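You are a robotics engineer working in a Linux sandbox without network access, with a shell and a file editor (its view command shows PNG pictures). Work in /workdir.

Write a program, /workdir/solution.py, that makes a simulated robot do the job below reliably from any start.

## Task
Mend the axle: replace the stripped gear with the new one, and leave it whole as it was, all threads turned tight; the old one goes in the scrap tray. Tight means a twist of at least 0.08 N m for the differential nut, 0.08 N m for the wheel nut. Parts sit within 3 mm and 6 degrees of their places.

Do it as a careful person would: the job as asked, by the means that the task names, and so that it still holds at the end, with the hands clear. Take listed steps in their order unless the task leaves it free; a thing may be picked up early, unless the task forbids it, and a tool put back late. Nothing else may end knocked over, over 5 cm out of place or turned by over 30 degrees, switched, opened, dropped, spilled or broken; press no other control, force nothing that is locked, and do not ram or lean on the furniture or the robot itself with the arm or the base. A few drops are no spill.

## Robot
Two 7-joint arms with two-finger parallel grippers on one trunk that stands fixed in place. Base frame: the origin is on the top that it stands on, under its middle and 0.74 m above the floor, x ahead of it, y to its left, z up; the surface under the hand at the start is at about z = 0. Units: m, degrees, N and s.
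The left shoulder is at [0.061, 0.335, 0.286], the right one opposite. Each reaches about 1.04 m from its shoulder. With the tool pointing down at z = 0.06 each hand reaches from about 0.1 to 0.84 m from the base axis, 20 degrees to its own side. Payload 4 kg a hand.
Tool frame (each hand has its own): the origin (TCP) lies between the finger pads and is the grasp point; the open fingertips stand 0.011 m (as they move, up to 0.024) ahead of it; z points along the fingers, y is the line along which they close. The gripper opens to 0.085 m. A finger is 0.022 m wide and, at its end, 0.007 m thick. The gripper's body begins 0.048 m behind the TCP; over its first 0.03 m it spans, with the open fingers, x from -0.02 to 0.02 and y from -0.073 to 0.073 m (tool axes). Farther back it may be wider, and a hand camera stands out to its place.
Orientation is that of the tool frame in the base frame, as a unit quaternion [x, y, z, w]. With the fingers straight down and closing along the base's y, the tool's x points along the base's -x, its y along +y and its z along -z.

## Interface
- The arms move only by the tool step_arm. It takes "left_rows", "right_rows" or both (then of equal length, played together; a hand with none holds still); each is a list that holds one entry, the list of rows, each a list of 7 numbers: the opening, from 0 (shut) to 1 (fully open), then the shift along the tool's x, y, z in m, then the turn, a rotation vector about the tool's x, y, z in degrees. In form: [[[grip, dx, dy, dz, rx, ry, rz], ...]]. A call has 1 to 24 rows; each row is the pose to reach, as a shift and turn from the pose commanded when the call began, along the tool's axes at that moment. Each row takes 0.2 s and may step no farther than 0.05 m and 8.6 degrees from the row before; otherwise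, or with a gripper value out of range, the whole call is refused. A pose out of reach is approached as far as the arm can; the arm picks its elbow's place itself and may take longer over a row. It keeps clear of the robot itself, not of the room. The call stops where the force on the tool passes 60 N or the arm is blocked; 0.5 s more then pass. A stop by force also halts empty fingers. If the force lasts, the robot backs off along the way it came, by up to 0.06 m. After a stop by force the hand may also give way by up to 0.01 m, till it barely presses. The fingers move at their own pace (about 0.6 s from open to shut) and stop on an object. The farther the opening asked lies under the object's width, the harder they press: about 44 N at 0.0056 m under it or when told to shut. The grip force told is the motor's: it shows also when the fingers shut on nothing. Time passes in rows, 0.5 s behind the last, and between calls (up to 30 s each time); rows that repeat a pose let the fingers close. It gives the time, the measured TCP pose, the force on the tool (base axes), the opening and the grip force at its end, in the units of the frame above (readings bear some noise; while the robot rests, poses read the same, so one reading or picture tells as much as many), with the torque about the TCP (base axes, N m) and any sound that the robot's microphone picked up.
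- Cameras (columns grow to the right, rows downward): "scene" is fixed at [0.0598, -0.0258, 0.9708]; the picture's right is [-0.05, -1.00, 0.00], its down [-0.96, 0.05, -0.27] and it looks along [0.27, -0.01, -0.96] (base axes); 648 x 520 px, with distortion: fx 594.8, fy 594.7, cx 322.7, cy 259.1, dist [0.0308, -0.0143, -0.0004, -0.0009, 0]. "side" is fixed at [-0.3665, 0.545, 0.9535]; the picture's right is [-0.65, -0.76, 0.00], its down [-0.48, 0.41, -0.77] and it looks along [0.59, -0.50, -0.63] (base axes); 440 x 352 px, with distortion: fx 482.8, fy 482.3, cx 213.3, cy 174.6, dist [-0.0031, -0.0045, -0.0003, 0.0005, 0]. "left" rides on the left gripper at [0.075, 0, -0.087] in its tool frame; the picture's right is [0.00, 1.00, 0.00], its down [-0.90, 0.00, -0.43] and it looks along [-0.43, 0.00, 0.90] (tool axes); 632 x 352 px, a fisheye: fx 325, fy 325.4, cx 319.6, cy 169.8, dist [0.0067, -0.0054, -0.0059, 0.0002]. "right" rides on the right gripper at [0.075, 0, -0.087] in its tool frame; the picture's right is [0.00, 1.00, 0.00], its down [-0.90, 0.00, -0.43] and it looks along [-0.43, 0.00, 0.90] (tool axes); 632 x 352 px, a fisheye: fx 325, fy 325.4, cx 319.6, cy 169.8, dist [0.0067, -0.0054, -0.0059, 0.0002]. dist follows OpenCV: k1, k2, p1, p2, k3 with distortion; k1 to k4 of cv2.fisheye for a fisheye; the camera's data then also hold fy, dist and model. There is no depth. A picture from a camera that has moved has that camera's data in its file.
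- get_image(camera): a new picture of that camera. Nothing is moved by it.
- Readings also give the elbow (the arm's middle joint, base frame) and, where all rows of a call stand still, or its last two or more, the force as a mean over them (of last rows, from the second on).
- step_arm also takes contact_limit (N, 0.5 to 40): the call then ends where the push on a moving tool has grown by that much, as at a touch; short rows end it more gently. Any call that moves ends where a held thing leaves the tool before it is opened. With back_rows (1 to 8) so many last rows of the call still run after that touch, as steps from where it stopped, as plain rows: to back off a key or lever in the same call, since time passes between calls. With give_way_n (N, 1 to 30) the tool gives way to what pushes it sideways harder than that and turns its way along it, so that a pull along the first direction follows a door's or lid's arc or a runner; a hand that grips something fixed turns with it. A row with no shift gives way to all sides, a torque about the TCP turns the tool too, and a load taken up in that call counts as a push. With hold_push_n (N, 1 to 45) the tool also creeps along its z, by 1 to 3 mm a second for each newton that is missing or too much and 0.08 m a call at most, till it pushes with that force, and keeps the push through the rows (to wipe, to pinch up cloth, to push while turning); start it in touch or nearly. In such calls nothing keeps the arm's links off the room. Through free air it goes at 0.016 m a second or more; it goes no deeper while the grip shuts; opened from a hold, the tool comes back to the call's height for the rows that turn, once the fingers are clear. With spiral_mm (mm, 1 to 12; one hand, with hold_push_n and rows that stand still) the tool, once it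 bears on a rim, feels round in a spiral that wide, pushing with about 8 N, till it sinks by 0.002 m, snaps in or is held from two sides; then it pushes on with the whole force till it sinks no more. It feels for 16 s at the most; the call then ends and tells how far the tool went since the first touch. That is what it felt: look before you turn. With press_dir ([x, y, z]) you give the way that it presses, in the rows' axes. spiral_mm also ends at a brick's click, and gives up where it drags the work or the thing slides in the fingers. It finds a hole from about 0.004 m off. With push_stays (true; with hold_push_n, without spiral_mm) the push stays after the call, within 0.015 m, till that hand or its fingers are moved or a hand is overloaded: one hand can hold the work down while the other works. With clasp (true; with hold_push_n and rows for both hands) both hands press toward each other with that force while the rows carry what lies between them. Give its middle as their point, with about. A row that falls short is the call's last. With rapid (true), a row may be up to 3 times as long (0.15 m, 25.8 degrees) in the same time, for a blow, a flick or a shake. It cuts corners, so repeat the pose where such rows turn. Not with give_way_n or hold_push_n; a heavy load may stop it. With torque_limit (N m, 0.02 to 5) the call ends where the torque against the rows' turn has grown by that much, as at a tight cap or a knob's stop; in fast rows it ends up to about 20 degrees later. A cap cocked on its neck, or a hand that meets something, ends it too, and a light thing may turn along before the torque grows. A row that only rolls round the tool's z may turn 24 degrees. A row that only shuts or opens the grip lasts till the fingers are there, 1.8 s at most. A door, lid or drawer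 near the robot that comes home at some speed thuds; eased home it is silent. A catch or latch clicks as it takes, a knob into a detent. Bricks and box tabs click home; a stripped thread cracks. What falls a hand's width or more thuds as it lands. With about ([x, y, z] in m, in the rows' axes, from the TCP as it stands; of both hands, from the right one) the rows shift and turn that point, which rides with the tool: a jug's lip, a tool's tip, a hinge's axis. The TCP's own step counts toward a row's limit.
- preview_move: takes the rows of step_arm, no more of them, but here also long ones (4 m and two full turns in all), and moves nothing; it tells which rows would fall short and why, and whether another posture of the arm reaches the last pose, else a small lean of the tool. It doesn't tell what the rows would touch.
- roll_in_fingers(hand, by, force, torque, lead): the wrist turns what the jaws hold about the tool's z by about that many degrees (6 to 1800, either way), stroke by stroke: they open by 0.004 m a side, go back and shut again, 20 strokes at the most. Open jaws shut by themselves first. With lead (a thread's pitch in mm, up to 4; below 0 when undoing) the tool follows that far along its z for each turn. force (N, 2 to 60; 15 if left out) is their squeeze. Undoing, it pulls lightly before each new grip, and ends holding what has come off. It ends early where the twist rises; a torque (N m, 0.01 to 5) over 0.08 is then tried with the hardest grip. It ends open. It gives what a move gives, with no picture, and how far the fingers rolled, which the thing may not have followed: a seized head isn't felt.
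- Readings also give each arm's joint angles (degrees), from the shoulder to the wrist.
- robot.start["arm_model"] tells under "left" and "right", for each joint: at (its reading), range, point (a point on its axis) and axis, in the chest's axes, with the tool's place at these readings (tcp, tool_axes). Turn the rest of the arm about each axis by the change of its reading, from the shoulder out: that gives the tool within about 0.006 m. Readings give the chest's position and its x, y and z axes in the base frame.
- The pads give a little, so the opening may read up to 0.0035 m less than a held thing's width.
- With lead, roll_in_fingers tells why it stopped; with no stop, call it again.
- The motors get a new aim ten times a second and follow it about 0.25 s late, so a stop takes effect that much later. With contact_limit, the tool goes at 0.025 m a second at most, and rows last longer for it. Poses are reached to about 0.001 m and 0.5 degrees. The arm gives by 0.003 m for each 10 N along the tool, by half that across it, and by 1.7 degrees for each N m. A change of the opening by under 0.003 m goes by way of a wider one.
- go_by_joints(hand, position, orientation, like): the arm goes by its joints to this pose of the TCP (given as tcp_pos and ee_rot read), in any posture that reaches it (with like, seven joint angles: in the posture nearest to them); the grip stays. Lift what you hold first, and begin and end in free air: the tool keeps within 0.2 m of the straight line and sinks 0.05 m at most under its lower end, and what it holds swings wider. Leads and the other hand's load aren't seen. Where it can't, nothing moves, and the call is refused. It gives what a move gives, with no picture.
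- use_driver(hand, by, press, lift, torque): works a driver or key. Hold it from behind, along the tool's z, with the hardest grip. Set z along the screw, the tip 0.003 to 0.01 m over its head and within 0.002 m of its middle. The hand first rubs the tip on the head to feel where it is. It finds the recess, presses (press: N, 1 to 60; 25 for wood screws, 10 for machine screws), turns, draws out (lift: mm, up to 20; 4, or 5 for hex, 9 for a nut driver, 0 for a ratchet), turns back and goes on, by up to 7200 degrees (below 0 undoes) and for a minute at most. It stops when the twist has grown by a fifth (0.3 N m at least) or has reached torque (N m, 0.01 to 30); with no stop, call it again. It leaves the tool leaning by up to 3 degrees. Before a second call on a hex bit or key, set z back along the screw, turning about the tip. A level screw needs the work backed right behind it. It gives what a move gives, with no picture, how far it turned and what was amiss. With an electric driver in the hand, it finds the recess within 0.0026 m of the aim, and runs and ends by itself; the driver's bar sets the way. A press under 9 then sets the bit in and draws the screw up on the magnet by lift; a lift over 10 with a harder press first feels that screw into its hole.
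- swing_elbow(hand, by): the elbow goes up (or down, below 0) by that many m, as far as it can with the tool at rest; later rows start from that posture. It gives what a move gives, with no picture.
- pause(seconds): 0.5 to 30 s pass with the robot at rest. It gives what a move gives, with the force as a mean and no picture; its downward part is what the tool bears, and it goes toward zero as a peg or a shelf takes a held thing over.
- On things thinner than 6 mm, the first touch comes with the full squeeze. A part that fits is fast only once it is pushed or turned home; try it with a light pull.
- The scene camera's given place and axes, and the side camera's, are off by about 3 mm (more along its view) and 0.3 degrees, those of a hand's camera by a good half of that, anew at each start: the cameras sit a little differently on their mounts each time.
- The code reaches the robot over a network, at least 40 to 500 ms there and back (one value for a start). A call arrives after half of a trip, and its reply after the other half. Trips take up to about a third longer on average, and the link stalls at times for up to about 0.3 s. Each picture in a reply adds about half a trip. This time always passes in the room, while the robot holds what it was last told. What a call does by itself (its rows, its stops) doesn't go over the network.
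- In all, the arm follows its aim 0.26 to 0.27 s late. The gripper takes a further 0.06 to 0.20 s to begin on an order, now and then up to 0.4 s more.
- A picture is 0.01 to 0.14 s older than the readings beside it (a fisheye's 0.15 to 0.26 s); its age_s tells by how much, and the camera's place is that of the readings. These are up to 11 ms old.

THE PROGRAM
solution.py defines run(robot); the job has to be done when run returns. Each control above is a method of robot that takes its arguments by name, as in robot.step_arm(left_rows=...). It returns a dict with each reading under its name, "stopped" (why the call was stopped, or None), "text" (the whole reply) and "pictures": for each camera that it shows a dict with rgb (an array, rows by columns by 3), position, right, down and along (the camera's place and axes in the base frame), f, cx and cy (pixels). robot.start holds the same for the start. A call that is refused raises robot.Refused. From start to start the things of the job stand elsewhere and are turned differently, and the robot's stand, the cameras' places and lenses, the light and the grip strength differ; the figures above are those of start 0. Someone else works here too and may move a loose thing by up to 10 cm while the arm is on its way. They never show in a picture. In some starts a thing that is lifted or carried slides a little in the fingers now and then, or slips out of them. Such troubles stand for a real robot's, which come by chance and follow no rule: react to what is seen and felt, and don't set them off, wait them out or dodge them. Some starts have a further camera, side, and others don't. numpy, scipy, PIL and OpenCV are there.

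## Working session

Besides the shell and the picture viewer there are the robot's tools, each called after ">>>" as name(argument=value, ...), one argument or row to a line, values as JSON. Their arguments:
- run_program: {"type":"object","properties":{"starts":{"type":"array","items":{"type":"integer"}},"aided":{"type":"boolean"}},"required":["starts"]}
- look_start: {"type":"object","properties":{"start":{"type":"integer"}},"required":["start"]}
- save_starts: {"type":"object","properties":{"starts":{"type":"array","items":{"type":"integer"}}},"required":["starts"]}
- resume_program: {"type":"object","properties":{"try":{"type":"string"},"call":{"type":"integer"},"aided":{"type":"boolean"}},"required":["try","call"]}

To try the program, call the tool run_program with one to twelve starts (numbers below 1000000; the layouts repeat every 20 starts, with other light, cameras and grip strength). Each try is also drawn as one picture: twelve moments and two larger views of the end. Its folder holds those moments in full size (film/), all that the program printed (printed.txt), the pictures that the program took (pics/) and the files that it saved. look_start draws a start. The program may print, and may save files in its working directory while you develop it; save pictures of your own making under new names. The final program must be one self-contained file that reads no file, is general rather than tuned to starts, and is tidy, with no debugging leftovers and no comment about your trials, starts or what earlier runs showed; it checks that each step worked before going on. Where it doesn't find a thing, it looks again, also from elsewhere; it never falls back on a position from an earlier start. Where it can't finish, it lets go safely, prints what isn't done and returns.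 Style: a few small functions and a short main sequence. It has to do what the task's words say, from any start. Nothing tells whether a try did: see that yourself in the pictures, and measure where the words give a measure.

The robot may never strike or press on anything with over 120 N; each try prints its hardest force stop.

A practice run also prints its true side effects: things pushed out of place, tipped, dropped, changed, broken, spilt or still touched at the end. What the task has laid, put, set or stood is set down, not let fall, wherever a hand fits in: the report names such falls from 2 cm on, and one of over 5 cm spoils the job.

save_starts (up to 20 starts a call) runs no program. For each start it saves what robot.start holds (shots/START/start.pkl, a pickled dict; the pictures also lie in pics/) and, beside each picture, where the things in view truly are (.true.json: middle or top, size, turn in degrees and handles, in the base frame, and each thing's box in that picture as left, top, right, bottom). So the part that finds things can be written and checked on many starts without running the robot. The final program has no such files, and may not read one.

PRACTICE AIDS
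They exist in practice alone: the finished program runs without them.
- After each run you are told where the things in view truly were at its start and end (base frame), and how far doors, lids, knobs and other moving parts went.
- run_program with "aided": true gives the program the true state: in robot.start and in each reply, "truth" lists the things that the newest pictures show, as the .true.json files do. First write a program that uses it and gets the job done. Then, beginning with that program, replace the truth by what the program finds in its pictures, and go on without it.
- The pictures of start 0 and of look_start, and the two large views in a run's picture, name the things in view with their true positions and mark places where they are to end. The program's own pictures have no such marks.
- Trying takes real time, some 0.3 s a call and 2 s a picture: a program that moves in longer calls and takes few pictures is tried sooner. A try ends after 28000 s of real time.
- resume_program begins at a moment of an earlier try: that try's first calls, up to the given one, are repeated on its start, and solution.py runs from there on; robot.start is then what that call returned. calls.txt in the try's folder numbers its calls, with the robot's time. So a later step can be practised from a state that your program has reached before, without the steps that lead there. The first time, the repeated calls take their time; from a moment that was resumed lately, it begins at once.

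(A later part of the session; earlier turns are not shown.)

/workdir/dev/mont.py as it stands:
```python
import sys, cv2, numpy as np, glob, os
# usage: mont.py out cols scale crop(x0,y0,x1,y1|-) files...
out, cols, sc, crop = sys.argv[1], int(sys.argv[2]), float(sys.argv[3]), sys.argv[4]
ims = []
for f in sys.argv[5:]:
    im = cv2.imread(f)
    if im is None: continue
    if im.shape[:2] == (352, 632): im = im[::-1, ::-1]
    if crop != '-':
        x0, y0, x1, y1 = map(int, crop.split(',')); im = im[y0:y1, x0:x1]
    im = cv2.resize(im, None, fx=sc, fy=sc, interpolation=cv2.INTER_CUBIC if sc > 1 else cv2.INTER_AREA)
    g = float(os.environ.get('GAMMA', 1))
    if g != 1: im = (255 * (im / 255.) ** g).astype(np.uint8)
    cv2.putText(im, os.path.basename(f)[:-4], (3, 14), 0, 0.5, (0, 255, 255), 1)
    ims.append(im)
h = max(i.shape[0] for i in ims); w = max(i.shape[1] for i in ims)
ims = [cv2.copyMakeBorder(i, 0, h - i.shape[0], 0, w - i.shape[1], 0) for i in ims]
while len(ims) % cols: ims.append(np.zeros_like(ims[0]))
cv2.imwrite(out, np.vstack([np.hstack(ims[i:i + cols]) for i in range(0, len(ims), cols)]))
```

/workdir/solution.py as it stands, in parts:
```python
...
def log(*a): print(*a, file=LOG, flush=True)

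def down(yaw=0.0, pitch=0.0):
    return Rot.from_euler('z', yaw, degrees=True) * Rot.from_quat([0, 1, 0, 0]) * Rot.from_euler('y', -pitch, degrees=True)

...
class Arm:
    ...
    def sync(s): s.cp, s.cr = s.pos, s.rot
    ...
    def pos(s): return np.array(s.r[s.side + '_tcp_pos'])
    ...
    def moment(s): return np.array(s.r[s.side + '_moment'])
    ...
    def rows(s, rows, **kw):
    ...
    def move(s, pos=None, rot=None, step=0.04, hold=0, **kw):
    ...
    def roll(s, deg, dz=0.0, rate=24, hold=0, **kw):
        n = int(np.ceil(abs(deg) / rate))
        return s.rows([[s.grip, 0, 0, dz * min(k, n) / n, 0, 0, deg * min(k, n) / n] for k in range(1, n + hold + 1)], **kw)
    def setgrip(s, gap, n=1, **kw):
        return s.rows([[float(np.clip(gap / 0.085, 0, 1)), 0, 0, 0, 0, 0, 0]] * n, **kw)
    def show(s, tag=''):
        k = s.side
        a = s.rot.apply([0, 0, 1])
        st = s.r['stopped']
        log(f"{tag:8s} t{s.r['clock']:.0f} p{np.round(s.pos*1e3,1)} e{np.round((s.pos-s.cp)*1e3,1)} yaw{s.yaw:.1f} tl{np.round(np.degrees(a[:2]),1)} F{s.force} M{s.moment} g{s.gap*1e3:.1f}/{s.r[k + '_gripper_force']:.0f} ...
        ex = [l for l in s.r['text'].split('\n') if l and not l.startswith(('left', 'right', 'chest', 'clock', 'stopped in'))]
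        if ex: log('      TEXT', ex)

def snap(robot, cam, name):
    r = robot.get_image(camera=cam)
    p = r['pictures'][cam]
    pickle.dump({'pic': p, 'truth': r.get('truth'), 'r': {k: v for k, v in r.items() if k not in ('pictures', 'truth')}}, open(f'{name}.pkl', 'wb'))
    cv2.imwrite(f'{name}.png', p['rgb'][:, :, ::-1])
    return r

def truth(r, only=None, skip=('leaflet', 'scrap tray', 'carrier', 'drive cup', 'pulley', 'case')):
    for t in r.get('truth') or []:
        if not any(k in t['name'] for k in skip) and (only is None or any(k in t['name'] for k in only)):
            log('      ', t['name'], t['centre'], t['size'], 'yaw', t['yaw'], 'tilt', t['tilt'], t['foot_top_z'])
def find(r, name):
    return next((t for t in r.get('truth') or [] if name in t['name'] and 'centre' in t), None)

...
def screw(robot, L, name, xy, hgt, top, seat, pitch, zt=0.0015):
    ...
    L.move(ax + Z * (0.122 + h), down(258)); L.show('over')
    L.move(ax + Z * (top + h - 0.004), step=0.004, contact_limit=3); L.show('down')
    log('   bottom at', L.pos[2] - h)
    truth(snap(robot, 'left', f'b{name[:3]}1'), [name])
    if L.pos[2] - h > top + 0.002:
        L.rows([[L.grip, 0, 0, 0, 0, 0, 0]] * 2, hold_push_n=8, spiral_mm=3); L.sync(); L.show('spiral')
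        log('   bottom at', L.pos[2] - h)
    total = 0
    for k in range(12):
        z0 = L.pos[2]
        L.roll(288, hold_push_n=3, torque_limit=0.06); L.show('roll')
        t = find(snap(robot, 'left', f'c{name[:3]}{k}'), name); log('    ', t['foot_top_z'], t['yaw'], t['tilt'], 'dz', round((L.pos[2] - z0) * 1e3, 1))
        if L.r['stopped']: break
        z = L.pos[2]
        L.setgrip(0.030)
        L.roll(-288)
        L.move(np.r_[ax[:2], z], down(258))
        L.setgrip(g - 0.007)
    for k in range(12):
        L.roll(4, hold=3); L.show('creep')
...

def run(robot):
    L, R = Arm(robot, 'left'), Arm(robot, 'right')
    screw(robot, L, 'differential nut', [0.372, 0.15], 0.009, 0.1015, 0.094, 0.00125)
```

```bash
cd /workdir; python3 - <<'EOF'
s=open('solution.py').read()
s=s[:s.index('def run(robot)')]
s=s.replace('''    for k in range(12):
        L.roll(4, hold=3); L.show('creep')
        if abs(L.moment[2]) > 0.16: break
''','''    for k in range(22):
        L.roll(4, hold=4); L.show('creep')
        if k % 3 == 2:
            t = find(snap(robot, 'left', f'c{name[:3]}e'), name); log('    ', t['foot_top_z'], t['yaw'], t['tilt'])
''').replace('288','264').replace('258','264')
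s+='''
def run(robot):
    L, R = Arm(robot, 'left'), Arm(robot, 'right')
    ax = np.array([0.283, -0.01, 0])
    L.roll(112); L.sync(); L.show()
    xy = [0.399, 0.0]
    L.grip = 0.075 / 0.085
    L.move(np.r_[xy, 0.16], down(0))
    L.move(np.r_[xy, 0.08], down(0))
    L.move(np.r_[xy, 0.04], down(0)); L.show('wheel')
    L.setgrip(0.047); L.show('grip')
    h = L.pos[2] - 0.002
    L.move(np.r_[xy, 0.125 + h])
    L.move(ax + Z * (0.125 + h) + [0.0015, 0, 0], down(0))
    L.move(ax + Z * (0.085 + h) + [0.0015, 0, 0], down(0), step=0.01); L.show('over')
    truth(snap(robot, 'left', 'w0'), ['foam'])
    L.move(L.cp - Z * 0.025, step=0.004, contact_limit=3); L.show('down'); log('   bottom at', L.pos[2] - h)
    truth(snap(robot, 'left', 'w1'), ['foam'])
    if L.pos[2] - h > 0.066:
        L.rows([[L.grip, 0, 0, 0, 0, 0, 0]] * 2, hold_push_n=8, spiral_mm=3); L.sync(); L.show('spiral')
        log('   bottom at', L.pos[2] - h)
    L.setgrip(0.072)
    L.move(ax + Z * 0.16)
    truth(snap(robot, 'left', 'w2'), ['foam'])
    screw(robot, L, 'wheel nut', [0.37, 0.09], 0.012, 0.1135, 0.109, 0.0007)
'''
open('solution.py','w').write(s)
EOF
```

```text
(no output)
```

>>> resume_program(
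  try="008_start0",
  call=414,
  aided=true,
)

```text
start 0: the program ran to its end; ended at 884 s after 109 calls; force stops 0; side effects: none; picture: runs/009_start0/film.png
truly, at the start (base frame, m): new gear middle [0.298, 0.155, 0.019], turned -90.0 degrees; foam wheel middle [0.283, -0.01, 0.086], turned -90.0 degrees; wheel nut middle [0.283, -0.01, 0.115], turned -90.0 degrees; stripped gear middle [0.283, -0.01, 0.056], turned -90.0 degrees; scrap tray top [0.268, -0.173, 0.006], turned 103.0 degrees; leaflet middle [0.588, -0.041, 0.133], turned -89.0 degrees; scrap tray middle [0.268, -0.173, 0.013], turned -77.0 degrees
truly, at the end (base frame, m): new gear middle [0.283, -0.01, 0.056], turned -90.0 degrees; differential hub middle [0.283, -0.01, 0.068], turned -81.0 degrees; differential spring middle [0.283, -0.01, 0.088], turned -46.0 degrees; foam wheel middle [0.283, -0.01, 0.086], turned -90.0 degrees; differential nut middle [0.283, -0.01, 0.098], turned 64.0 degrees; wheel nut middle [0.283, -0.01, 0.115], turned -123.0 degrees; stripped gear middle [0.269, -0.173, 0.01], turned -90.0 degrees; scrap tray top [0.268, -0.173, 0.006], turned 103.0 degrees; scrap tray middle [0.268, -0.173, 0.013], turned -77.0 degrees; leaflet middle [0.588, -0.041, 0.133], turned -89.0 degrees; small bearing carrier middle [0.31, 0.38, 0.008], turned -90.0 degrees
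```

```bash
cd /workdir; d=$(ls -d runs/* | tail -1); echo $d; sed -e 's/ e\[[^]]*\]//' $d/log.txt | cut -c1-190; tail -1 $d/calls.txt; cat $d/printed.txt
```

```text
runs/009_start0
         t649 p[284.2 -10.5 155.6] yaw0.5 tl[ 0.3 -0.1] F[-0.4  0.2 -0.1] M[-0.03  0.04  0.03] g34.0/0 J7:101 
wheel    t652 p[397.2   0.5  41. ] yaw-0.1 tl[-0.2  0. ] F[-0.1  0.2  0.3] M[-0.02  0.    0.01] g75.8/0 J7:108 
grip     t654 p[397.4   0.4  41. ] yaw0.3 tl[-0.2  0.3] F[ 0.2 -0.4  0.3] M[0.   0.01 0.  ] g53.9/43 J7:108 
over     t658 p[284.1  -9.7 123.6] yaw-0.2 tl[0.1 0.2] F[ 0.  -0.5 -0.4] M[-0.01  0.03  0.01] g53.9/43 J7:99 
       foam wheel [0.286, -0.01, 0.107] [0.054, 0.054, 0.044] yaw -90.0 tilt 14 [0.08, 0.135]
down     t660 p[285.8  -9.8 114. ] yaw-0.1 tl[0.1 0.2] F[0.  0.4 0.5] M[ 0.02  0.   -0.03] g53.9/42 J7:99 stopped in row 5 (left hand): the force on the tool changed by as much as was asked;
   bottom at 0.07500000000000001
       foam wheel [0.288, -0.01, 0.098] [0.054, 0.054, 0.044] yaw -90.0 tilt 14 [0.07, 0.126]
spiral   t677 p[287.5  -8.4 113.3] yaw-2.5 tl[-0.9 -1.1] F[-2.3  0.8  8.7] M[0.   0.02 0.02] g53.9/43 J7:102 
      TEXT ['the left tool went since the first touch: [0.0016, 0.0017, -0.0005]']
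   bottom at 0.0743
       foam wheel [0.289, -0.009, 0.097] [0.054, 0.054, 0.044] yaw -92.0 tilt 17 [0.067, 0.127]
wheel nut t683 p[369.5  90.7  28.3] yaw-0.1 tl[0.  0.1] F[ 0.  -0.3 -0.6] M[0.   0.   0.02] g35.9/0 J7:107 
grip     t684 p[369.2  90.8  29.2] yaw-0.1 tl[0.  0.1] F[ 0.1  0.3 -0.1] M[-0.05 -0.03  0.01] g19.6/44 J7:107 
over     t692 p[283.4 -10.2 149.3] yaw-96.0 tl[-0.1 -0.2] F[0.3 0.  2.6] M[-0.03  0.    0.  ] g19.6/44 J7:-84 
down     t693 p[283.4 -10.1 149.3] yaw-96.0 tl[-0.1 -0.2] F[-0.1 -0.1  0.1] M[-0.01 -0.03 -0.01] g19.6/44 J7:-84 stopped in row 2 (left hand): the force on the tool changed by as much as was
   bottom at 0.12209999999999999
       wheel nut [0.284, -0.011, 0.13] [0.02, 0.02, 0.012] yaw 56.0 tilt 1 [0.123, 0.136]
spiral   t709 p[283.2 -12.6 143.2] yaw-94.9 tl[ 0.1 -0.2] F[-0.8 -0.6  0.8] M[ 0.03 -0.01  0.  ] g19.6/44 J7:-86 stopped in row 2 (left hand): it sank and bears again, or is held from two si
      TEXT ['the left tool went since the first touch: [-0.0005, -0.0017, -0.006]']
   bottom at 0.11599999999999999
roll     t718 p[281.3 -10.  138.9] yaw1.3 tl[-0.1  0.1] F[-3.1  5.7  2.5] M[0.21 0.06 0.04] g19.6/44 J7:128 
     [0.113, 0.125] 154.0 0 dz -4.3
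roll     t734 p[283.4  -9.9 137.6] yaw-0.2 tl[-0.2  0.2] F[-0.6  2.7  2.8] M[0.1  0.02 0.02] g19.9/44 J7:132 
     [0.113, 0.125] -110.0 0 dz -0.8
roll     t749 p[282.5  -9.9 137. ] yaw-0.2 tl[-0.2 -0.1] F[-2.2 -2.5  3. ] M[0.05 0.01 0.  ] g19.7/44 J7:142 
     [0.112, 0.124] -14.0 0 dz -0.5
roll     t766 p[282.9 -10.  136.8] yaw-0.2 tl[ 0.2 -0. ] F[0.5 0.  3.1] M[0.05 0.   0.  ] g19.6/44 J7:140 
     [0.111, 0.123] 81.0 0 dz -0.8
roll     t781 p[282.5  -9.9 137.3] yaw-0.1 tl[0.  0.1] F[0.5 0.1 3.2] M[ 0.04  0.02 -0.02] g19.6/45 J7:135 
     [0.111, 0.123] 176.0 0 dz -0.7
roll     t797 p[283.1 -10.  137.3] yaw-0.2 tl[0.1 0.2] F[-1.5  0.9  2.9] M[ 0.07  0.01 -0.01] g19.5/44 J7:134 
     [0.11, 0.122] -88.0 0 dz -0.8
roll     t813 p[283.  -10.  137.1] yaw0.0 tl[0.  0.2] F[-0.2  0.4  3.2] M[0.02 0.01 0.  ] g19.7/44 J7:132 
     [0.11, 0.122] 10.0 0 dz -0.3
roll     t830 p[283.6  -9.9 135.9] yaw-0.3 tl[0.  0.1] F[-0.7  1.   2.9] M[ 0.03 -0.01 -0.02] g19.7/44 J7:142 
     [0.109, 0.121] 105.0 0 dz -0.9
roll     t846 p[283.4  -9.5 134.5] yaw51.7 tl[-0.2  0.1] F[-1.2 -0.5 -0.3] M[-0.01  0.04  0.  ] g19.6/44 J7:99 stopped in row 10 (left hand): the torque grew by the amount asked; the command
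     [0.109, 0.121] -107.0 0 dz -0.7
creep    t847 p[283.4  -9.5 134.5] yaw48.2 tl[-0.   0.1] F[-0.4  0.5 -0.4] M[ 0.04 -0.02  0.01] g19.6/43 J7:102 
creep    t849 p[283.3  -9.5 134.5] yaw44.3 tl[ 0.1 -0.1] F[ 2.6 -1.5 -0.5] M[-0.02 -0.07  0.  ] g19.6/44 J7:105 
creep    t850 p[283.3  -9.5 134.5] yaw40.2 tl[ 0.  -0.1] F[ 0.7 -0.5 -0.2] M[-0.08 -0.08  0.06] g19.6/44 J7:109 
     [0.109, 0.121] -117.0 0
creep    t852 p[283.4  -9.6 134.4] yaw35.9 tl[0.1 0.1] F[ 0.3 -1.   0.9] M[-0.01 -0.05  0.02] g19.6/44 J7:112 
creep    t854 p[283.5  -9.6 134.5] yaw32.2 tl[0.1 0.1] F[-0.1 -0.5 -0.3] M[0.01 0.01 0.06] g19.6/44 J7:115 
creep    t855 p[283.3  -9.8 134.4] yaw28.1 tl[0.1 0.1] F[-0.7 -0.2  0.3] M[-0.04 -0.01  0.18] g19.6/44 J7:118 
     [0.109, 0.121] -123.0 0
creep    t857 p[283.7  -9.5 134.4] yaw24.4 tl[ 0.1 -0.1] F[1.4 0.6 0.1] M[-0.01 -0.03  0.19] g19.6/44 J7:121 
creep    t859 p[283.3  -9.8 134.4] yaw20.3 tl[-0.2  0.2] F[ 2.9 -1.   1. ] M[ 0.14 -0.03  0.22] g19.6/43 J7:125 
creep    t860 p[282.6 -10.1 134.4] yaw16.6 tl[-0.   0.1] F[ 2.7 -0.1  0.5] M[-0.06 -0.07  0.16] g19.6/44 J7:128 
     [0.109, 0.121] -123.0 0
creep    t862 p[282.5 -10.1 134.4] yaw12.2 tl[0.1 0.1] F[ 1.9 -3.3  0.3] M[0.08 0.02 0.13] g19.6/44 J7:132 
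creep    t864 p[282.3 -10.  134.4] yaw8.3 tl[ 0.1 -0.2] F[ 1.1 -3.1  0.5] M[-0.19 -0.09  0.12] g19.6/44 J7:135 
creep    t865 p[282.2 -10.1 134.4] yaw3.7 tl[-0.3  0.1] F[-1.1 -4.6  0.6] M[ 0.17  0.05 -0.05] g19.6/44 J7:139 
     [0.109, 0.121] -123.0 0
creep    t867 p[282.8 -10.  134.4] yaw0.0 tl[-0.3  0.1] F[ 1.1 -3.2  0.9] M[ 0.   -0.01  0.09] g19.1/44 J7:142 
creep    t868 p[282.4  -9.9 134.4] yaw-3.7 tl[-0.1 -0.1] F[ 0.3 -3.7  0.5] M[-0.12 -0.01  0.24] g19.4/44 J7:146 
creep    t870 p[282.3  -9.8 134.4] yaw-7.7 tl[-0.  -0.3] F[ 0.  -2.1  0.4] M[-0.27  0.02  0.2 ] g19.4/44 J7:149 
     [0.109, 0.121] -123.0 0
creep    t872 p[282.4  -9.6 134.3] yaw-12.3 tl[-0.2  0.1] F[-2.2  0.5 -0.3] M[-0.05  0.04 -0.06] g19.4/44 J7:152 
creep    t873 p[282.9  -9.7 134.2] yaw-15.9 tl[ 0.1 -0.1] F[-3.6 -1.4  0.7] M[-0.12  0.08  0.18] g19.4/44 J7:155 
creep    t875 p[283.5  -9.9 134.1] yaw-20.0 tl[-0.  -0.1] F[-2.5 -1.9  1.1] M[0.03 0.01 0.14] g19.4/44 J7:158 
     [0.109, 0.121] -123.0 0
creep    t877 p[283.9 -10.1 134.1] yaw-23.4 tl[-0.1 -0.3] F[ 0.  -2.3  0.1] M[-0.21  0.09  0.25] g19.4/44 J7:161 
creep    t878 p[284.2 -10.2 134.5] yaw-27.7 tl[-0.1 -0.3] F[ 1.7 -3.3 -0.3] M[-0.17  0.03  0.29] g19.4/44 J7:165 
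creep    t880 p[283.9 -10.3 134.5] yaw-31.9 tl[0.1 0.1] F[-1.8 -3.1  0.3] M[ 0.09 -0.07  0.16] g19.4/43 J7:166 
     [0.109, 0.121] -123.0 0
creep    t882 p[283.8 -10.4 134.5] yaw-35.9 tl[0.  0.1] F[-1.3 -4.6 -0.2] M[ 0.   -0.07  0.13] g19.4/43 J7:169 
     [0.109, 0.121] -123.0 0
open     t883 p[283.9  -9.4 135.5] yaw-35.9 tl[0.2 0.2] F[ 0.2 -0.1 -0.3] M[ 0.01  0.06 -0.03] g34.2/0 J7:169 
     [0.109, 0.121] -123.0 0
523 883.7 s step_arm
```

```bash
cd /workdir; d=runs/009_start0; ls $d/film; GAMMA=0.7 python3 dev/mont.py /tmp/a.png 5 1.4 186,0,446,300 $d/w?.png $d/bwhe1.png $d/cwhe0.png; sed -n 415,432p $d/calls.txt | tr '\n' ';'
```

```text
00_500s.png
01_527s.png
02_559s.png
03_593s.png
04_626s.png
05_660s.png
06_709s.png
07_749s.png
08_790s.png
09_832s.png
10_877s.png
11_884s.png
415 648.9 s step_arm;416 650.1 s step_arm;417 651.1 s step_arm;418 652.0 s step_arm;419 653.8 s step_arm;420 655.3 s step_arm;421 656.5 s step_arm;422 658.0 s step_arm;423 658.1 s get_image;424 659.7 s step_arm;425 659.8 s get_image;426 677.0 s step_arm;427 678.4 s step_arm;428 679.4 s step_arm;429 679.5 s get_image;430 680.9 s step_arm;431 682.1 s step_arm;432 682.9 s step_arm;
```

View /tmp/a.png

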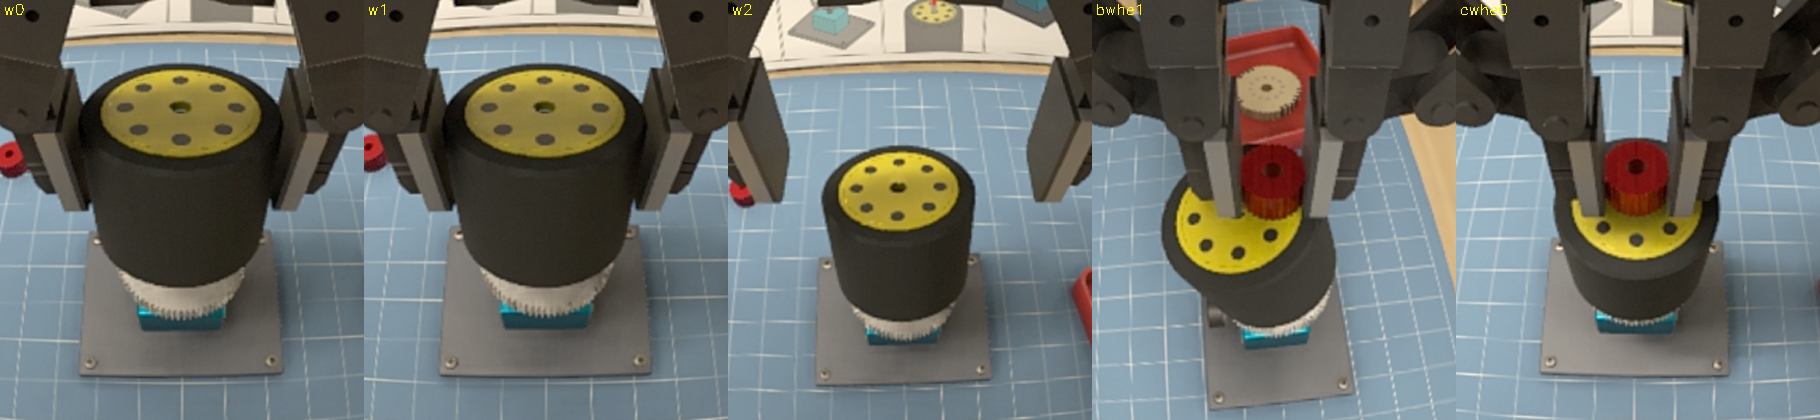

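```bash
cd /workdir; cat dev/base.py > solution.py; cat >> solution.py <<'EOF'

def run(robot):
    L, R = Arm(robot, 'left'), Arm(robot, 'right')
    ax = np.array([0.283, -0.01, 0])
    L.roll(112); L.sync(); L.show()
    xy = [0.399, 0.0]
    n = [0]
    def st(tag):
        n[0] += 1
        t = find(snap(robot, 'left', f'w{n[0]:02d}'), 'foam'); log(n[0], tag, np.round(L.pos * 1e3, 1), L.force, t['centre'], t['yaw'], 'tilt', t['tilt'], t['foot_top_z'])
        return t
    L.grip = 0.075 / 0.085
    L.move(np.r_[xy, 0.16], down(0))
    for zg, dx in ((0.041, -0.002), (0.041, 0.0), (0.052, 0.0), (0.052, -0.002), (0.028, 0.0), (0.028, -0.002)):
        L.move(np.r_[xy, 0.08] + [dx, 0, 0], down(0))
        L.move(np.r_[xy, zg] + [dx, 0, 0], down(0))
        L.setgrip(0.047); st(f'grip {zg} {dx}')
        h = L.pos[2] - 0.002
        L.move(np.r_[xy, 0.125 + h]); st('up')
        L.move(np.r_[xy, 0.125 + h] + [-0.1, 0.05, 0]); L.move(np.r_[xy, 0.125 + h]); st('moved')
        L.r = robot.pause(seconds=5); st('waited')
        L.move(np.r_[xy, 0.015 + h])
        L.move(np.r_[xy, -0.003 + h], step=0.003, contact_limit=3)
        L.setgrip(0.075); xy = st('set')['centre'][:2]
EOF
```

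```text
(no output)
```

>>> resume_program(
  try="008_start0",
  call=414,
  aided=true,
)

```text
start 0: the program ran to its end; ended at 757 s after 92 calls; force stops 0; side effects: none; picture: runs/010_start0/film.png
truly, at the start (base frame, m): new gear middle [0.298, 0.155, 0.019], turned -90.0 degrees; foam wheel middle [0.283, -0.01, 0.086], turned -90.0 degrees; wheel nut middle [0.283, -0.01, 0.115], turned -90.0 degrees; stripped gear middle [0.283, -0.01, 0.056], turned -90.0 degrees; scrap tray top [0.268, -0.173, 0.006], turned 103.0 degrees; leaflet middle [0.588, -0.041, 0.133], turned -89.0 degrees; scrap tray middle [0.268, -0.173, 0.013], turned -77.0 degrees
truly, at the end (base frame, m): new gear middle [0.283, -0.01, 0.056], turned -90.0 degrees; differential hub middle [0.283, -0.01, 0.068], turned -89.0 degrees; thrust bearing middle [0.283, -0.01, 0.079], turned -90.0 degrees; differential spring middle [0.283, -0.01, 0.088], turned -92.0 degrees; foam wheel middle [0.407, -0.001, 0.024], turned -82.0 degrees; differential nut middle [0.283, -0.01, 0.098], turned 64.0 degrees; wheel nut middle [0.37, 0.09, 0.008], turned 152.0 degrees; stripped gear middle [0.269, -0.173, 0.01], turned -90.0 degrees; scrap tray top [0.268, -0.173, 0.006], turned 103.0 degrees; leaflet middle [0.588, -0.041, 0.133], turned -89.0 degrees; scrap tray middle [0.268, -0.173, 0.013], turned -77.0 degrees; small bearing carrier middle [0.31, 0.38, 0.008], turned -90.0 degrees; drive cup middle [0.383, 0.42, 0.015], turned -90.0 degrees; small bearing carrier middle [0.31, 0.435, 0.008], turned -90.0 degrees
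```

```bash
cd /workdir; d=$(ls -d runs/* | tail -1); echo $d; sed -e 's/ e\[[^]]*\]//' $d/log.txt | cut -c1-190; tail -1 $d/calls.txt; cat $d/printed.txt
```

```text
runs/010_start0
         t649 p[284.2 -10.5 155.6] yaw0.5 tl[ 0.3 -0.1] F[-0.4  0.2 -0.1] M[-0.03  0.04  0.03] g34.0/0 J7:101 
1 grip 0.041 -0.002 [395.1   1.   41.4] [-0.2 -0.4  0.2] [0.4, 0.001, 0.024] -90.0 tilt 0 [0.002, 0.046]
2 up [398.4  -1.3 163.8] [ 1.1 -0.5 -0.7] [0.403, -0.001, 0.147] -90.0 tilt 0 [0.125, 0.169]
3 moved [399.    0.8 164.4] [-1.1  0.4 -1. ] [0.403, 0.001, 0.147] -90.0 tilt 0 [0.125, 0.169]
4 waited [398.6   1.  164.8] [-0.4 -0.4 -0.5] [0.403, 0.001, 0.147] -90.0 tilt 0 [0.125, 0.169]
5 set [400.2  -0.5  41.2] [ 0.9  0.1 -0.7] [0.404, 0.0, 0.024] -90.0 tilt 0 [0.002, 0.046]
6 grip 0.041 0.0 [403.7   0.5  41.2] [0.4 0.5 0. ] [0.404, 0.0, 0.024] -90.0 tilt 0 [0.002, 0.046]
7 up [405.6  -3.2 164. ] [-1.4 -0.7 -0.1] [0.406, -0.003, 0.147] -90.0 tilt 0 [0.125, 0.169]
8 moved [404.2  -1.1 163.2] [ 0.2  0.  -0.4] [0.405, -0.001, 0.146] -90.0 tilt 0 [0.124, 0.168]
9 waited [404.   -1.1 163.1] [ 0.7 -0.4 -0.5] [0.405, -0.001, 0.146] -90.0 tilt 0 [0.124, 0.168]
10 set [403.6   0.4  41.2] [-0.2  0.   0.7] [0.404, 0.0, 0.024] -90.0 tilt 0 [0.002, 0.046]
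11 grip 0.052 0.0 [405.   -0.2  50.8] [-0.4  0.7  0.9] [0.404, 0.0, 0.024] -90.0 tilt 0 [0.002, 0.046]
12 up [404.6   1.4 175.7] [-0.1  0.4 -0.2] [0.404, 0.001, 0.149] -90.0 tilt 0 [0.127, 0.171]
13 moved [404.7  -1.5 174.6] [ 0.3 -1.1 -1. ] [0.404, -0.002, 0.148] -90.0 tilt 0 [0.126, 0.17]
14 waited [404.2  -1.  174.9] [ 0.  -0.1 -1.6] [0.403, -0.001, 0.148] -90.0 tilt 0 [0.126, 0.17]
15 set [403.5  -2.3  49.9] [-0.1 -0.4 -0.8] [0.403, -0.002, 0.024] -82.0 tilt 0 [0.002, 0.046]
16 grip 0.052 -0.002 [401.1  -2.4  53.2] [0.1 0.  0.7] [0.403, -0.002, 0.024] -82.0 tilt 0 [0.002, 0.046]
17 up [403.3  -2.2 176.1] [ 0.7  0.7 -0.7] [0.405, -0.002, 0.147] -82.0 tilt 0 [0.125, 0.169]
18 moved [403.3  -3.6 175.6] [-0.4  0.  -0.3] [0.404, -0.003, 0.147] -82.0 tilt 0 [0.125, 0.169]
19 waited [402.8  -3.2 175.8] [ 0.3 -0.8  0. ] [0.404, -0.003, 0.147] -82.0 tilt 0 [0.125, 0.169]
20 set [402.1  -2.8  53. ] [-0.1  0.3 -0.1] [0.403, -0.003, 0.024] -82.0 tilt 0 [0.002, 0.046]
21 grip 0.028 0.0 [401.4  -1.1  29.7] [0.  0.8 3.2] [0.403, -0.001, 0.024] -82.0 tilt 0 [0.002, 0.046]
22 up [402.5  -5.3 154.5] [ 0.5 -1.   0. ] [0.404, -0.005, 0.149] -82.0 tilt 0 [0.127, 0.171]
23 moved [403.   -6.  151.4] [ 0.3 -0.6  0.4] [0.404, -0.006, 0.146] -82.0 tilt 0 [0.124, 0.168]
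24 waited [402.9  -5.6 151.3] [-0.1 -0.4 -1.7] [0.404, -0.006, 0.146] -82.0 tilt 0 [0.124, 0.168]
25 set [403.2  -2.3  29.5] [ 0.4 -0.5  0.2] [0.405, -0.002, 0.024] -82.0 tilt 0 [0.002, 0.046]
26 grip 0.028 -0.002 [402.8  -2.4  27.3] [ 0.3 -0.5 -0.3] [0.404, -0.002, 0.024] -82.0 tilt 0 [0.002, 0.046]
27 up [405.7  -2.3 152.3] [ 1.1 -0.6  0.2] [0.407, -0.002, 0.149] -82.0 tilt 0 [0.127, 0.171]
28 moved [405.2  -3.9 148.5] [ 0.4  0.2 -0.3] [0.407, -0.004, 0.145] -82.0 tilt 0 [0.123, 0.167]
29 waited [404.8  -3.  148.7] [-0.6  0.4  0. ] [0.406, -0.003, 0.146] -82.0 tilt 0 [0.124, 0.168]
30 set [404.5  -1.3  26.9] [-1.1  0.1 -0.1] [0.407, -0.001, 0.024] -82.0 tilt 0 [0.002, 0.046]
506 757.4 s get_image
```

```bash
cd /workdir; GAMMA=0.55 python3 dev/mont.py /tmp/a.png 4 5 276,70,356,150 runs/006_start0/bhub1.png runs/007_start0/bhub1.png runs/006_start0/bstripped1.png runs/006_start0/a1.png;  GAMMA=0.6 python3 dev/mont.py /tmp/b.png 4 5 276,60,356,140 runs/005_start0/a4.png runs/010_start0/w12.png runs/005_start0/a3.png runs/006_start0/a4.png; GAMMA=0.55 python3 dev/mont.py /tmp/c.png 4 5 276,130,356,210 runs/006_start0/a4.png runs/006_start0/bhub2.png runs/006_start0/a3.png runs/006_start0/bbearing2.png; python3 -c "
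import cv2,numpy as np
cv2.imwrite('/tmp/a.png',np.vstack([cv2.imread(f'/tmp/{k}.png') for k in 'abc']))"
```

```text
(no output)
```

View /tmp/a.png

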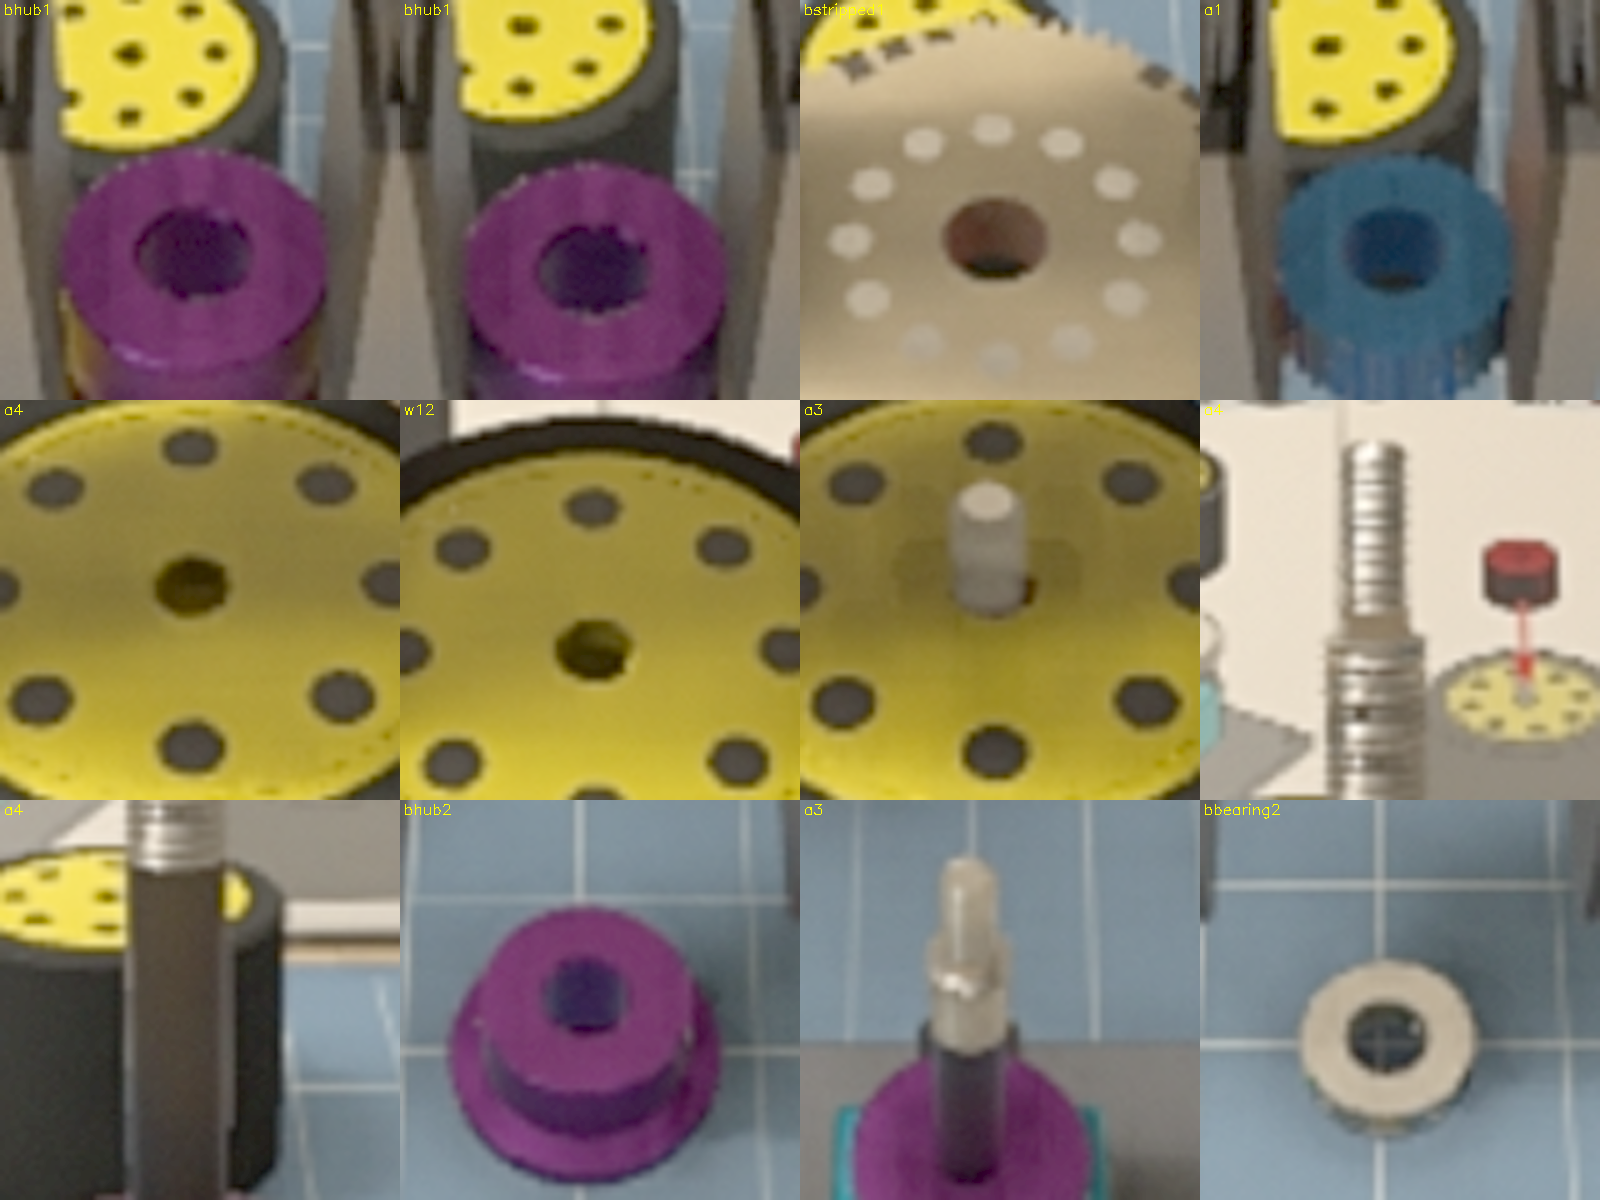

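```bash
cd /workdir; cat > dev/kin.py <<'EOF'
import pickle, numpy as np
from scipy.spatial.transform import Rotation as Rot
d = pickle.load(open('/workdir/shots/0/start.pkl', 'rb'))
M = d['arm_model']
def fk(side, q):
    m = M[side]; R = np.eye(3); t = np.zeros(3); pts = []
    for i in range(7):
        p = R @ np.array(m['point'][i]) + t; a = R @ np.array(m['axis'][i]); pts.append(p + [0, 0, 0.2857])
        Q = Rot.from_rotvec(a / np.linalg.norm(a) * np.radians(q[i] - m['at'][i])).as_matrix()
        R = Q @ R; t = Q @ (t - p) + p
    return R @ np.array(m['tcp']) + t + [0, 0, 0.2857], R, pts
if __name__ == '__main__':
    for j4 in (120, 130, 135, 140, 145):
        p, R, pts = fk('left', [0, 0, 0, j4, 0, 0, 0]); print(j4, np.linalg.norm(pts[5] - pts[1]), np.linalg.norm(p - pts[5]))
EOF
python3 dev/kin.py; python3 - <<'EOF'
import pickle, numpy as np, cv2
ims=[]
for s,c in ((3,'scene'),(19,'scene'),(3,'side'),(19,'side')):
    d=pickle.load(open(f'/workdir/shots/{s}/start.pkl','rb'))
    p=d['pictures'][c]; im=p['rgb'][:,:,::-1].copy()
    R=np.array([p['right'],p['down'],p['along']])
    K=np.array([[p['f'],0,p['cx']],[0,p['fy'],p['cy']],[0,0,1]])
    k=2 if c=='scene' else 3
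    im=cv2.resize(im,None,fx=k,fy=k,interpolation=cv2.INTER_CUBIC)
    def pr(X): return (cv2.projectPoints((np.array(X,float)-p['position'])@R.T,np.zeros(3),np.zeros(3),K,p['dist'])[0].reshape(-1,2)*k).astype(int)
    for z in (0,0.05,0.1,0.15,0.2,0.3):
        a=pr([[0,0,z],[0.05,0,z],[0.1,0,z]]); cv2.polylines(im,[a],False,(0,255,255),1)
        for b in a: cv2.circle(im,tuple(b),2,(0,0,255),-1)
    c0=pr([[0.03,0,0.1]])[0]
    im=cv2.copyMakeBorder(im,300,300,300,300,0)
    ims.append(im[c0[1]+50:c0[1]+550,c0[0]+80:c0[0]+520])
cv2.imwrite('/tmp/a.png',np.hstack(ims))
EOF
```

```text
120 0.37907624143328206 0.3095000254032213
130 0.3254567325077942 0.3095000254032212
135 0.2981680957393258 0.3095000254032212
140 0.27075690445965617 0.3095000254032212
145 0.24342562605187354 0.309500025403221
```

View /tmp/a.png

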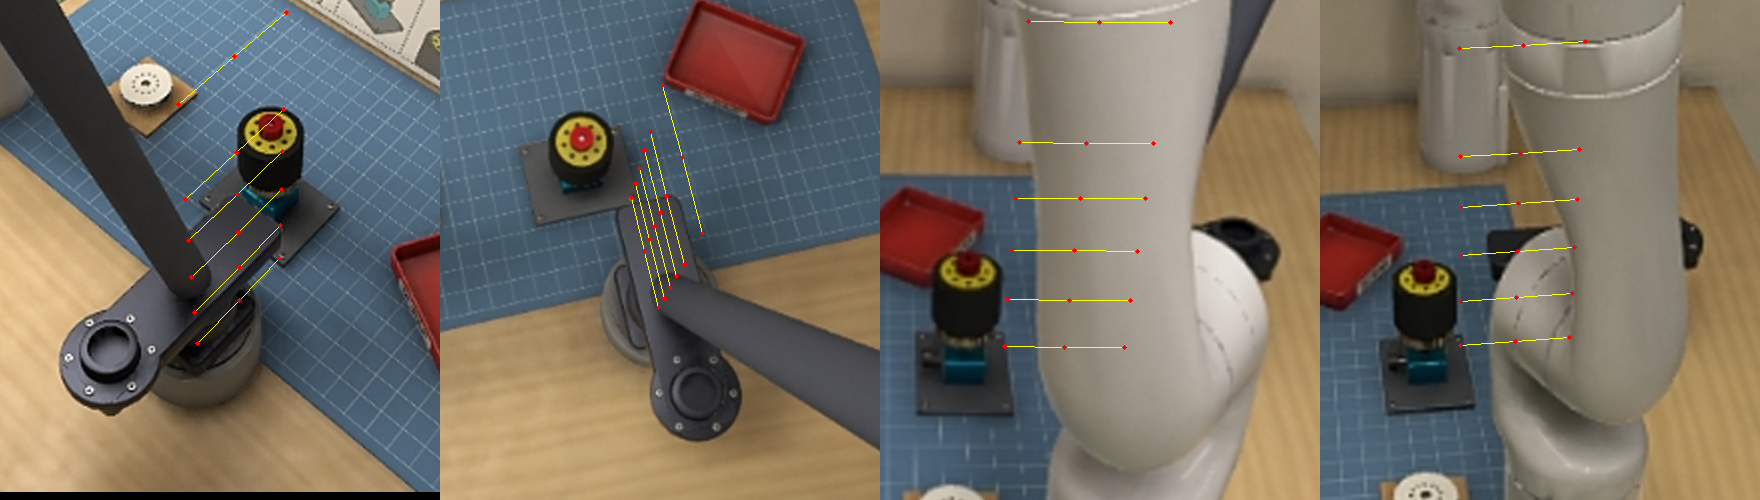

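```bash
cd /workdir; python3 - <<'EOF'
import pickle, numpy as np, cv2
np.set_printoptions(precision=3,suppress=True)
def back(p,uv,z):
    R=np.array([p['right'],p['down'],p['along']])
    K=np.array([[p['f'],0,p['cx']],[0,p['fy'],p['cy']],[0,0,1]])
    n=cv2.undistortPoints(np.array(uv,float).reshape(-1,1,2),K,p['dist']).reshape(-1,2)
    d=np.c_[n,np.ones(len(n))]@R
    return p['position']+d*((z-p['position'][2])/d[:,2])[:,None]
p=pickle.load(open('shots/0/start.pkl','rb'))['pictures']['scene']
print('mat',back(p,[(128,183),(470,167),(492,341),(122,362)],0.002)[:,:2]-[0.283,-0.01])
print('wall',back(p,[(560,85),(600,280),(640,480),(480,50),(120,75)],0)[:,:2])
print('green',back(p,[(115,186),(108,363)],0)[:,:2]-[0.283,-0.01])
print('leaflet',back(p,[(197,176),(438,160)],0)[:,:2]-[0.283,-0.01])
p=pickle.load(open('shots/7/start.pkl','rb'))['pictures']['scene']
print('wall7',back(p,[(1120-648,30),(1200-648,165),(1290-648,350)],0)[:,:2])
for s in range(20):
    d=pickle.load(open(f'shots/{s}/start.pkl','rb'))
    print(s,d['left_joint angles'],d['right_joint angles'],d['right_elbow'], d['left_ee_rot'], d['pictures']['left']['f'])
EOF
```

```text
mat [[ 0.206  0.304]
 [ 0.207 -0.298]
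 [-0.101 -0.297]
 [-0.105  0.301]]
wall [[ 0.645 -0.491]
 [ 0.276 -0.501]
 [-0.038 -0.505]
 [ 0.727 -0.354]
 [ 0.706  0.317]]
green [[ 0.202  0.327]
 [-0.105  0.324]]
leaflet [[ 0.215  0.184]
 [ 0.224 -0.243]]
wall7 [[ 0.568 -0.426]
 [ 0.272 -0.461]
 [-0.074 -0.47 ]]
0 [7.4, 6.1, -29.5, 84.6, 3.0, 90.0, 143.3] [-30.0, 22.6, -55.9, 84.1, 18.7, 83.1, 154.0] [0.1891, -0.4157, 0.6763] [0.0, 1.0, 0.0, 0.0] 325.0
1 [-5.2, 15.8, -38.4, 84.3, 9.8, 83.3, 146.7] [-13.8, 15.3, -47.8, 80.5, 11.2, 89.1, 146.8] [0.1623, -0.3615, 0.6911] [0.0, 1.0, 0.0, 0.0] 325.0
2 [11.7, 5.9, -24.6, 84.7, 2.4, 90.0, 143.8] [-16.1, 15.5, -50.8, 79.5, 11.9, 90.6, 146.5] [0.161, -0.3669, 0.6949] [0.0, 1.0, 0.0, 0.0] 325.0
3 [32.7, 11.2, 55.0, 89.4, -9.2, 84.1, -157.3] [24.0, 22.7, -14.8, 67.5, 5.7, 90.5, 142.4] [0.2112, -0.2699, 0.6736] [0.0, 1.0, 0.0, 0.001] 325.0
4 [23.0, 1.0, -7.2, 89.8, 0.1, 89.2, 149.8] [24.8, 11.6, -17.5, 81.3, 3.5, 87.6, 137.9] [0.1387, -0.2997, 0.6986] [0.0, 1.0, 0.0, 0.0] 325.0
5 [-127.0, -47.1, -74.9, 88.3, -46.4, 102.1, -133.8] [29.5, 13.0, -13.3, 82.2, 3.0, 85.2, 137.2] [0.1441, -0.2921, 0.696] [0.0, 1.0, 0.0, 0.001] 325.0
6 [134.1, -38.5, 77.9, 100.8, 37.5, 88.8, 119.7] [0.0, 21.0, -38.4, 86.8, 13.2, 76.8, 140.5] [0.2067, -0.3349, 0.6789] [-0.001, 1.0, 0.0, 0.001] 325.0
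7 [19.6, 1.1, -10.6, 92.8, 0.2, 86.2, 149.7] [38.2, 11.6, -1.2, 77.2, 0.2, 91.2, 140.6] [0.1303, -0.282, 0.6971] [0.0, 1.0, 0.0, 0.0] 325.0
8 [-8.5, 15.8, -42.8, 80.9, 10.6, 87.4, 146.4] [-21.3, 19.7, -59.1, 89.8, 17.1, 80.1, 140.8] [0.1838, -0.388, 0.6828] [0.0, 1.0, 0.0, 0.0] 325.0
9 [20.6, -0.4, -8.0, 94.8, 0.0, 85.6, 151.3] [34.8, 10.9, -4.6, 79.4, 0.9, 89.8, 140.6] [0.1285, -0.2868, 0.6993] [0.0, 1.0, 0.0, 0.0] 325.0
10 [3.5, 21.0, -34.9, 85.2, 12.1, 77.6, 140.8] [12.1, 7.0, -25.7, 83.2, 3.0, 90.5, 142.4] [0.1127, -0.3245, 0.7049] [0.0, 1.0, 0.0, 0.0] 325.0
11 [-5.0, 12.8, -33.2, 87.4, 7.1, 81.9, 151.4] [-11.6, 17.4, -46.0, 89.4, 12.6, 78.6, 144.4] [0.178, -0.3619, 0.6891] [0.0, 1.0, 0.0, 0.0] 325.0
12 [136.0, -41.5, 76.2, 101.3, 40.0, 90.4, 116.3] [2.4, 18.4, -34.4, 79.9, 10.3, 84.8, 143.7] [0.188, -0.3317, 0.6862] [0.0, 1.0, 0.0, 0.0] 325.0
13 [12.3, 7.7, -26.5, 81.1, 3.4, 92.1, 141.5] [14.7, 6.8, -22.6, 83.5, 2.6, 90.2, 142.9] [0.1064, -0.3253, 0.7028] [0.0, 1.0, 0.0, 0.0] 325.0
14 [19.4, 1.4, -10.9, 95.3, 0.3, 83.2, 149.6] [9.4, 4.0, -24.5, 88.1, 1.6, 88.3, 146.2] [0.0862, -0.3335, 0.7068] [-0.001, 1.0, 0.0, 0.0] 325.0
15 [56.5, 15.5, 75.1, 82.8, -15.0, 93.0, -162.7] [20.9, 24.1, -21.5, 67.1, 8.6, 90.2, 139.4] [0.2186, -0.2759, 0.6712] [0.0, 1.0, 0.0, 0.001] 325.0
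16 [-4.0, 8.2, -24.6, 94.1, 3.5, 78.3, 158.9] [34.2, 9.0, -3.4, 78.8, 0.5, 92.2, 142.5] [0.1173, -0.2967, 0.7012] [0.0, 1.0, 0.0, 0.001] 325.0
17 [15.6, 8.8, -24.0, 86.1, 3.6, 85.8, 140.3] [-10.2, 18.5, -48.4, 81.9, 13.8, 85.7, 142.3] [0.1884, -0.3589, 0.6863] [0.0, 1.0, 0.0, 0.0] 325.0
18 [25.0, 0.5, -4.6, 94.6, 0.0, 84.9, 150.4] [-30.1, 16.4, -65.1, 85.1, 14.8, 87.8, 145.4] [0.153, -0.3982, 0.6912] [0.0, 1.0, 0.0, 0.0] 325.0
19 [-29.3, 5.1, -44.7, 98.4, 3.6, 78.0, 163.9] [29.8, 13.1, -12.9, 83.6, 2.9, 83.6, 137.3] [0.1451, -0.2877, 0.6962] [0.0, 1.0, 0.0, 0.0] 325.0
```

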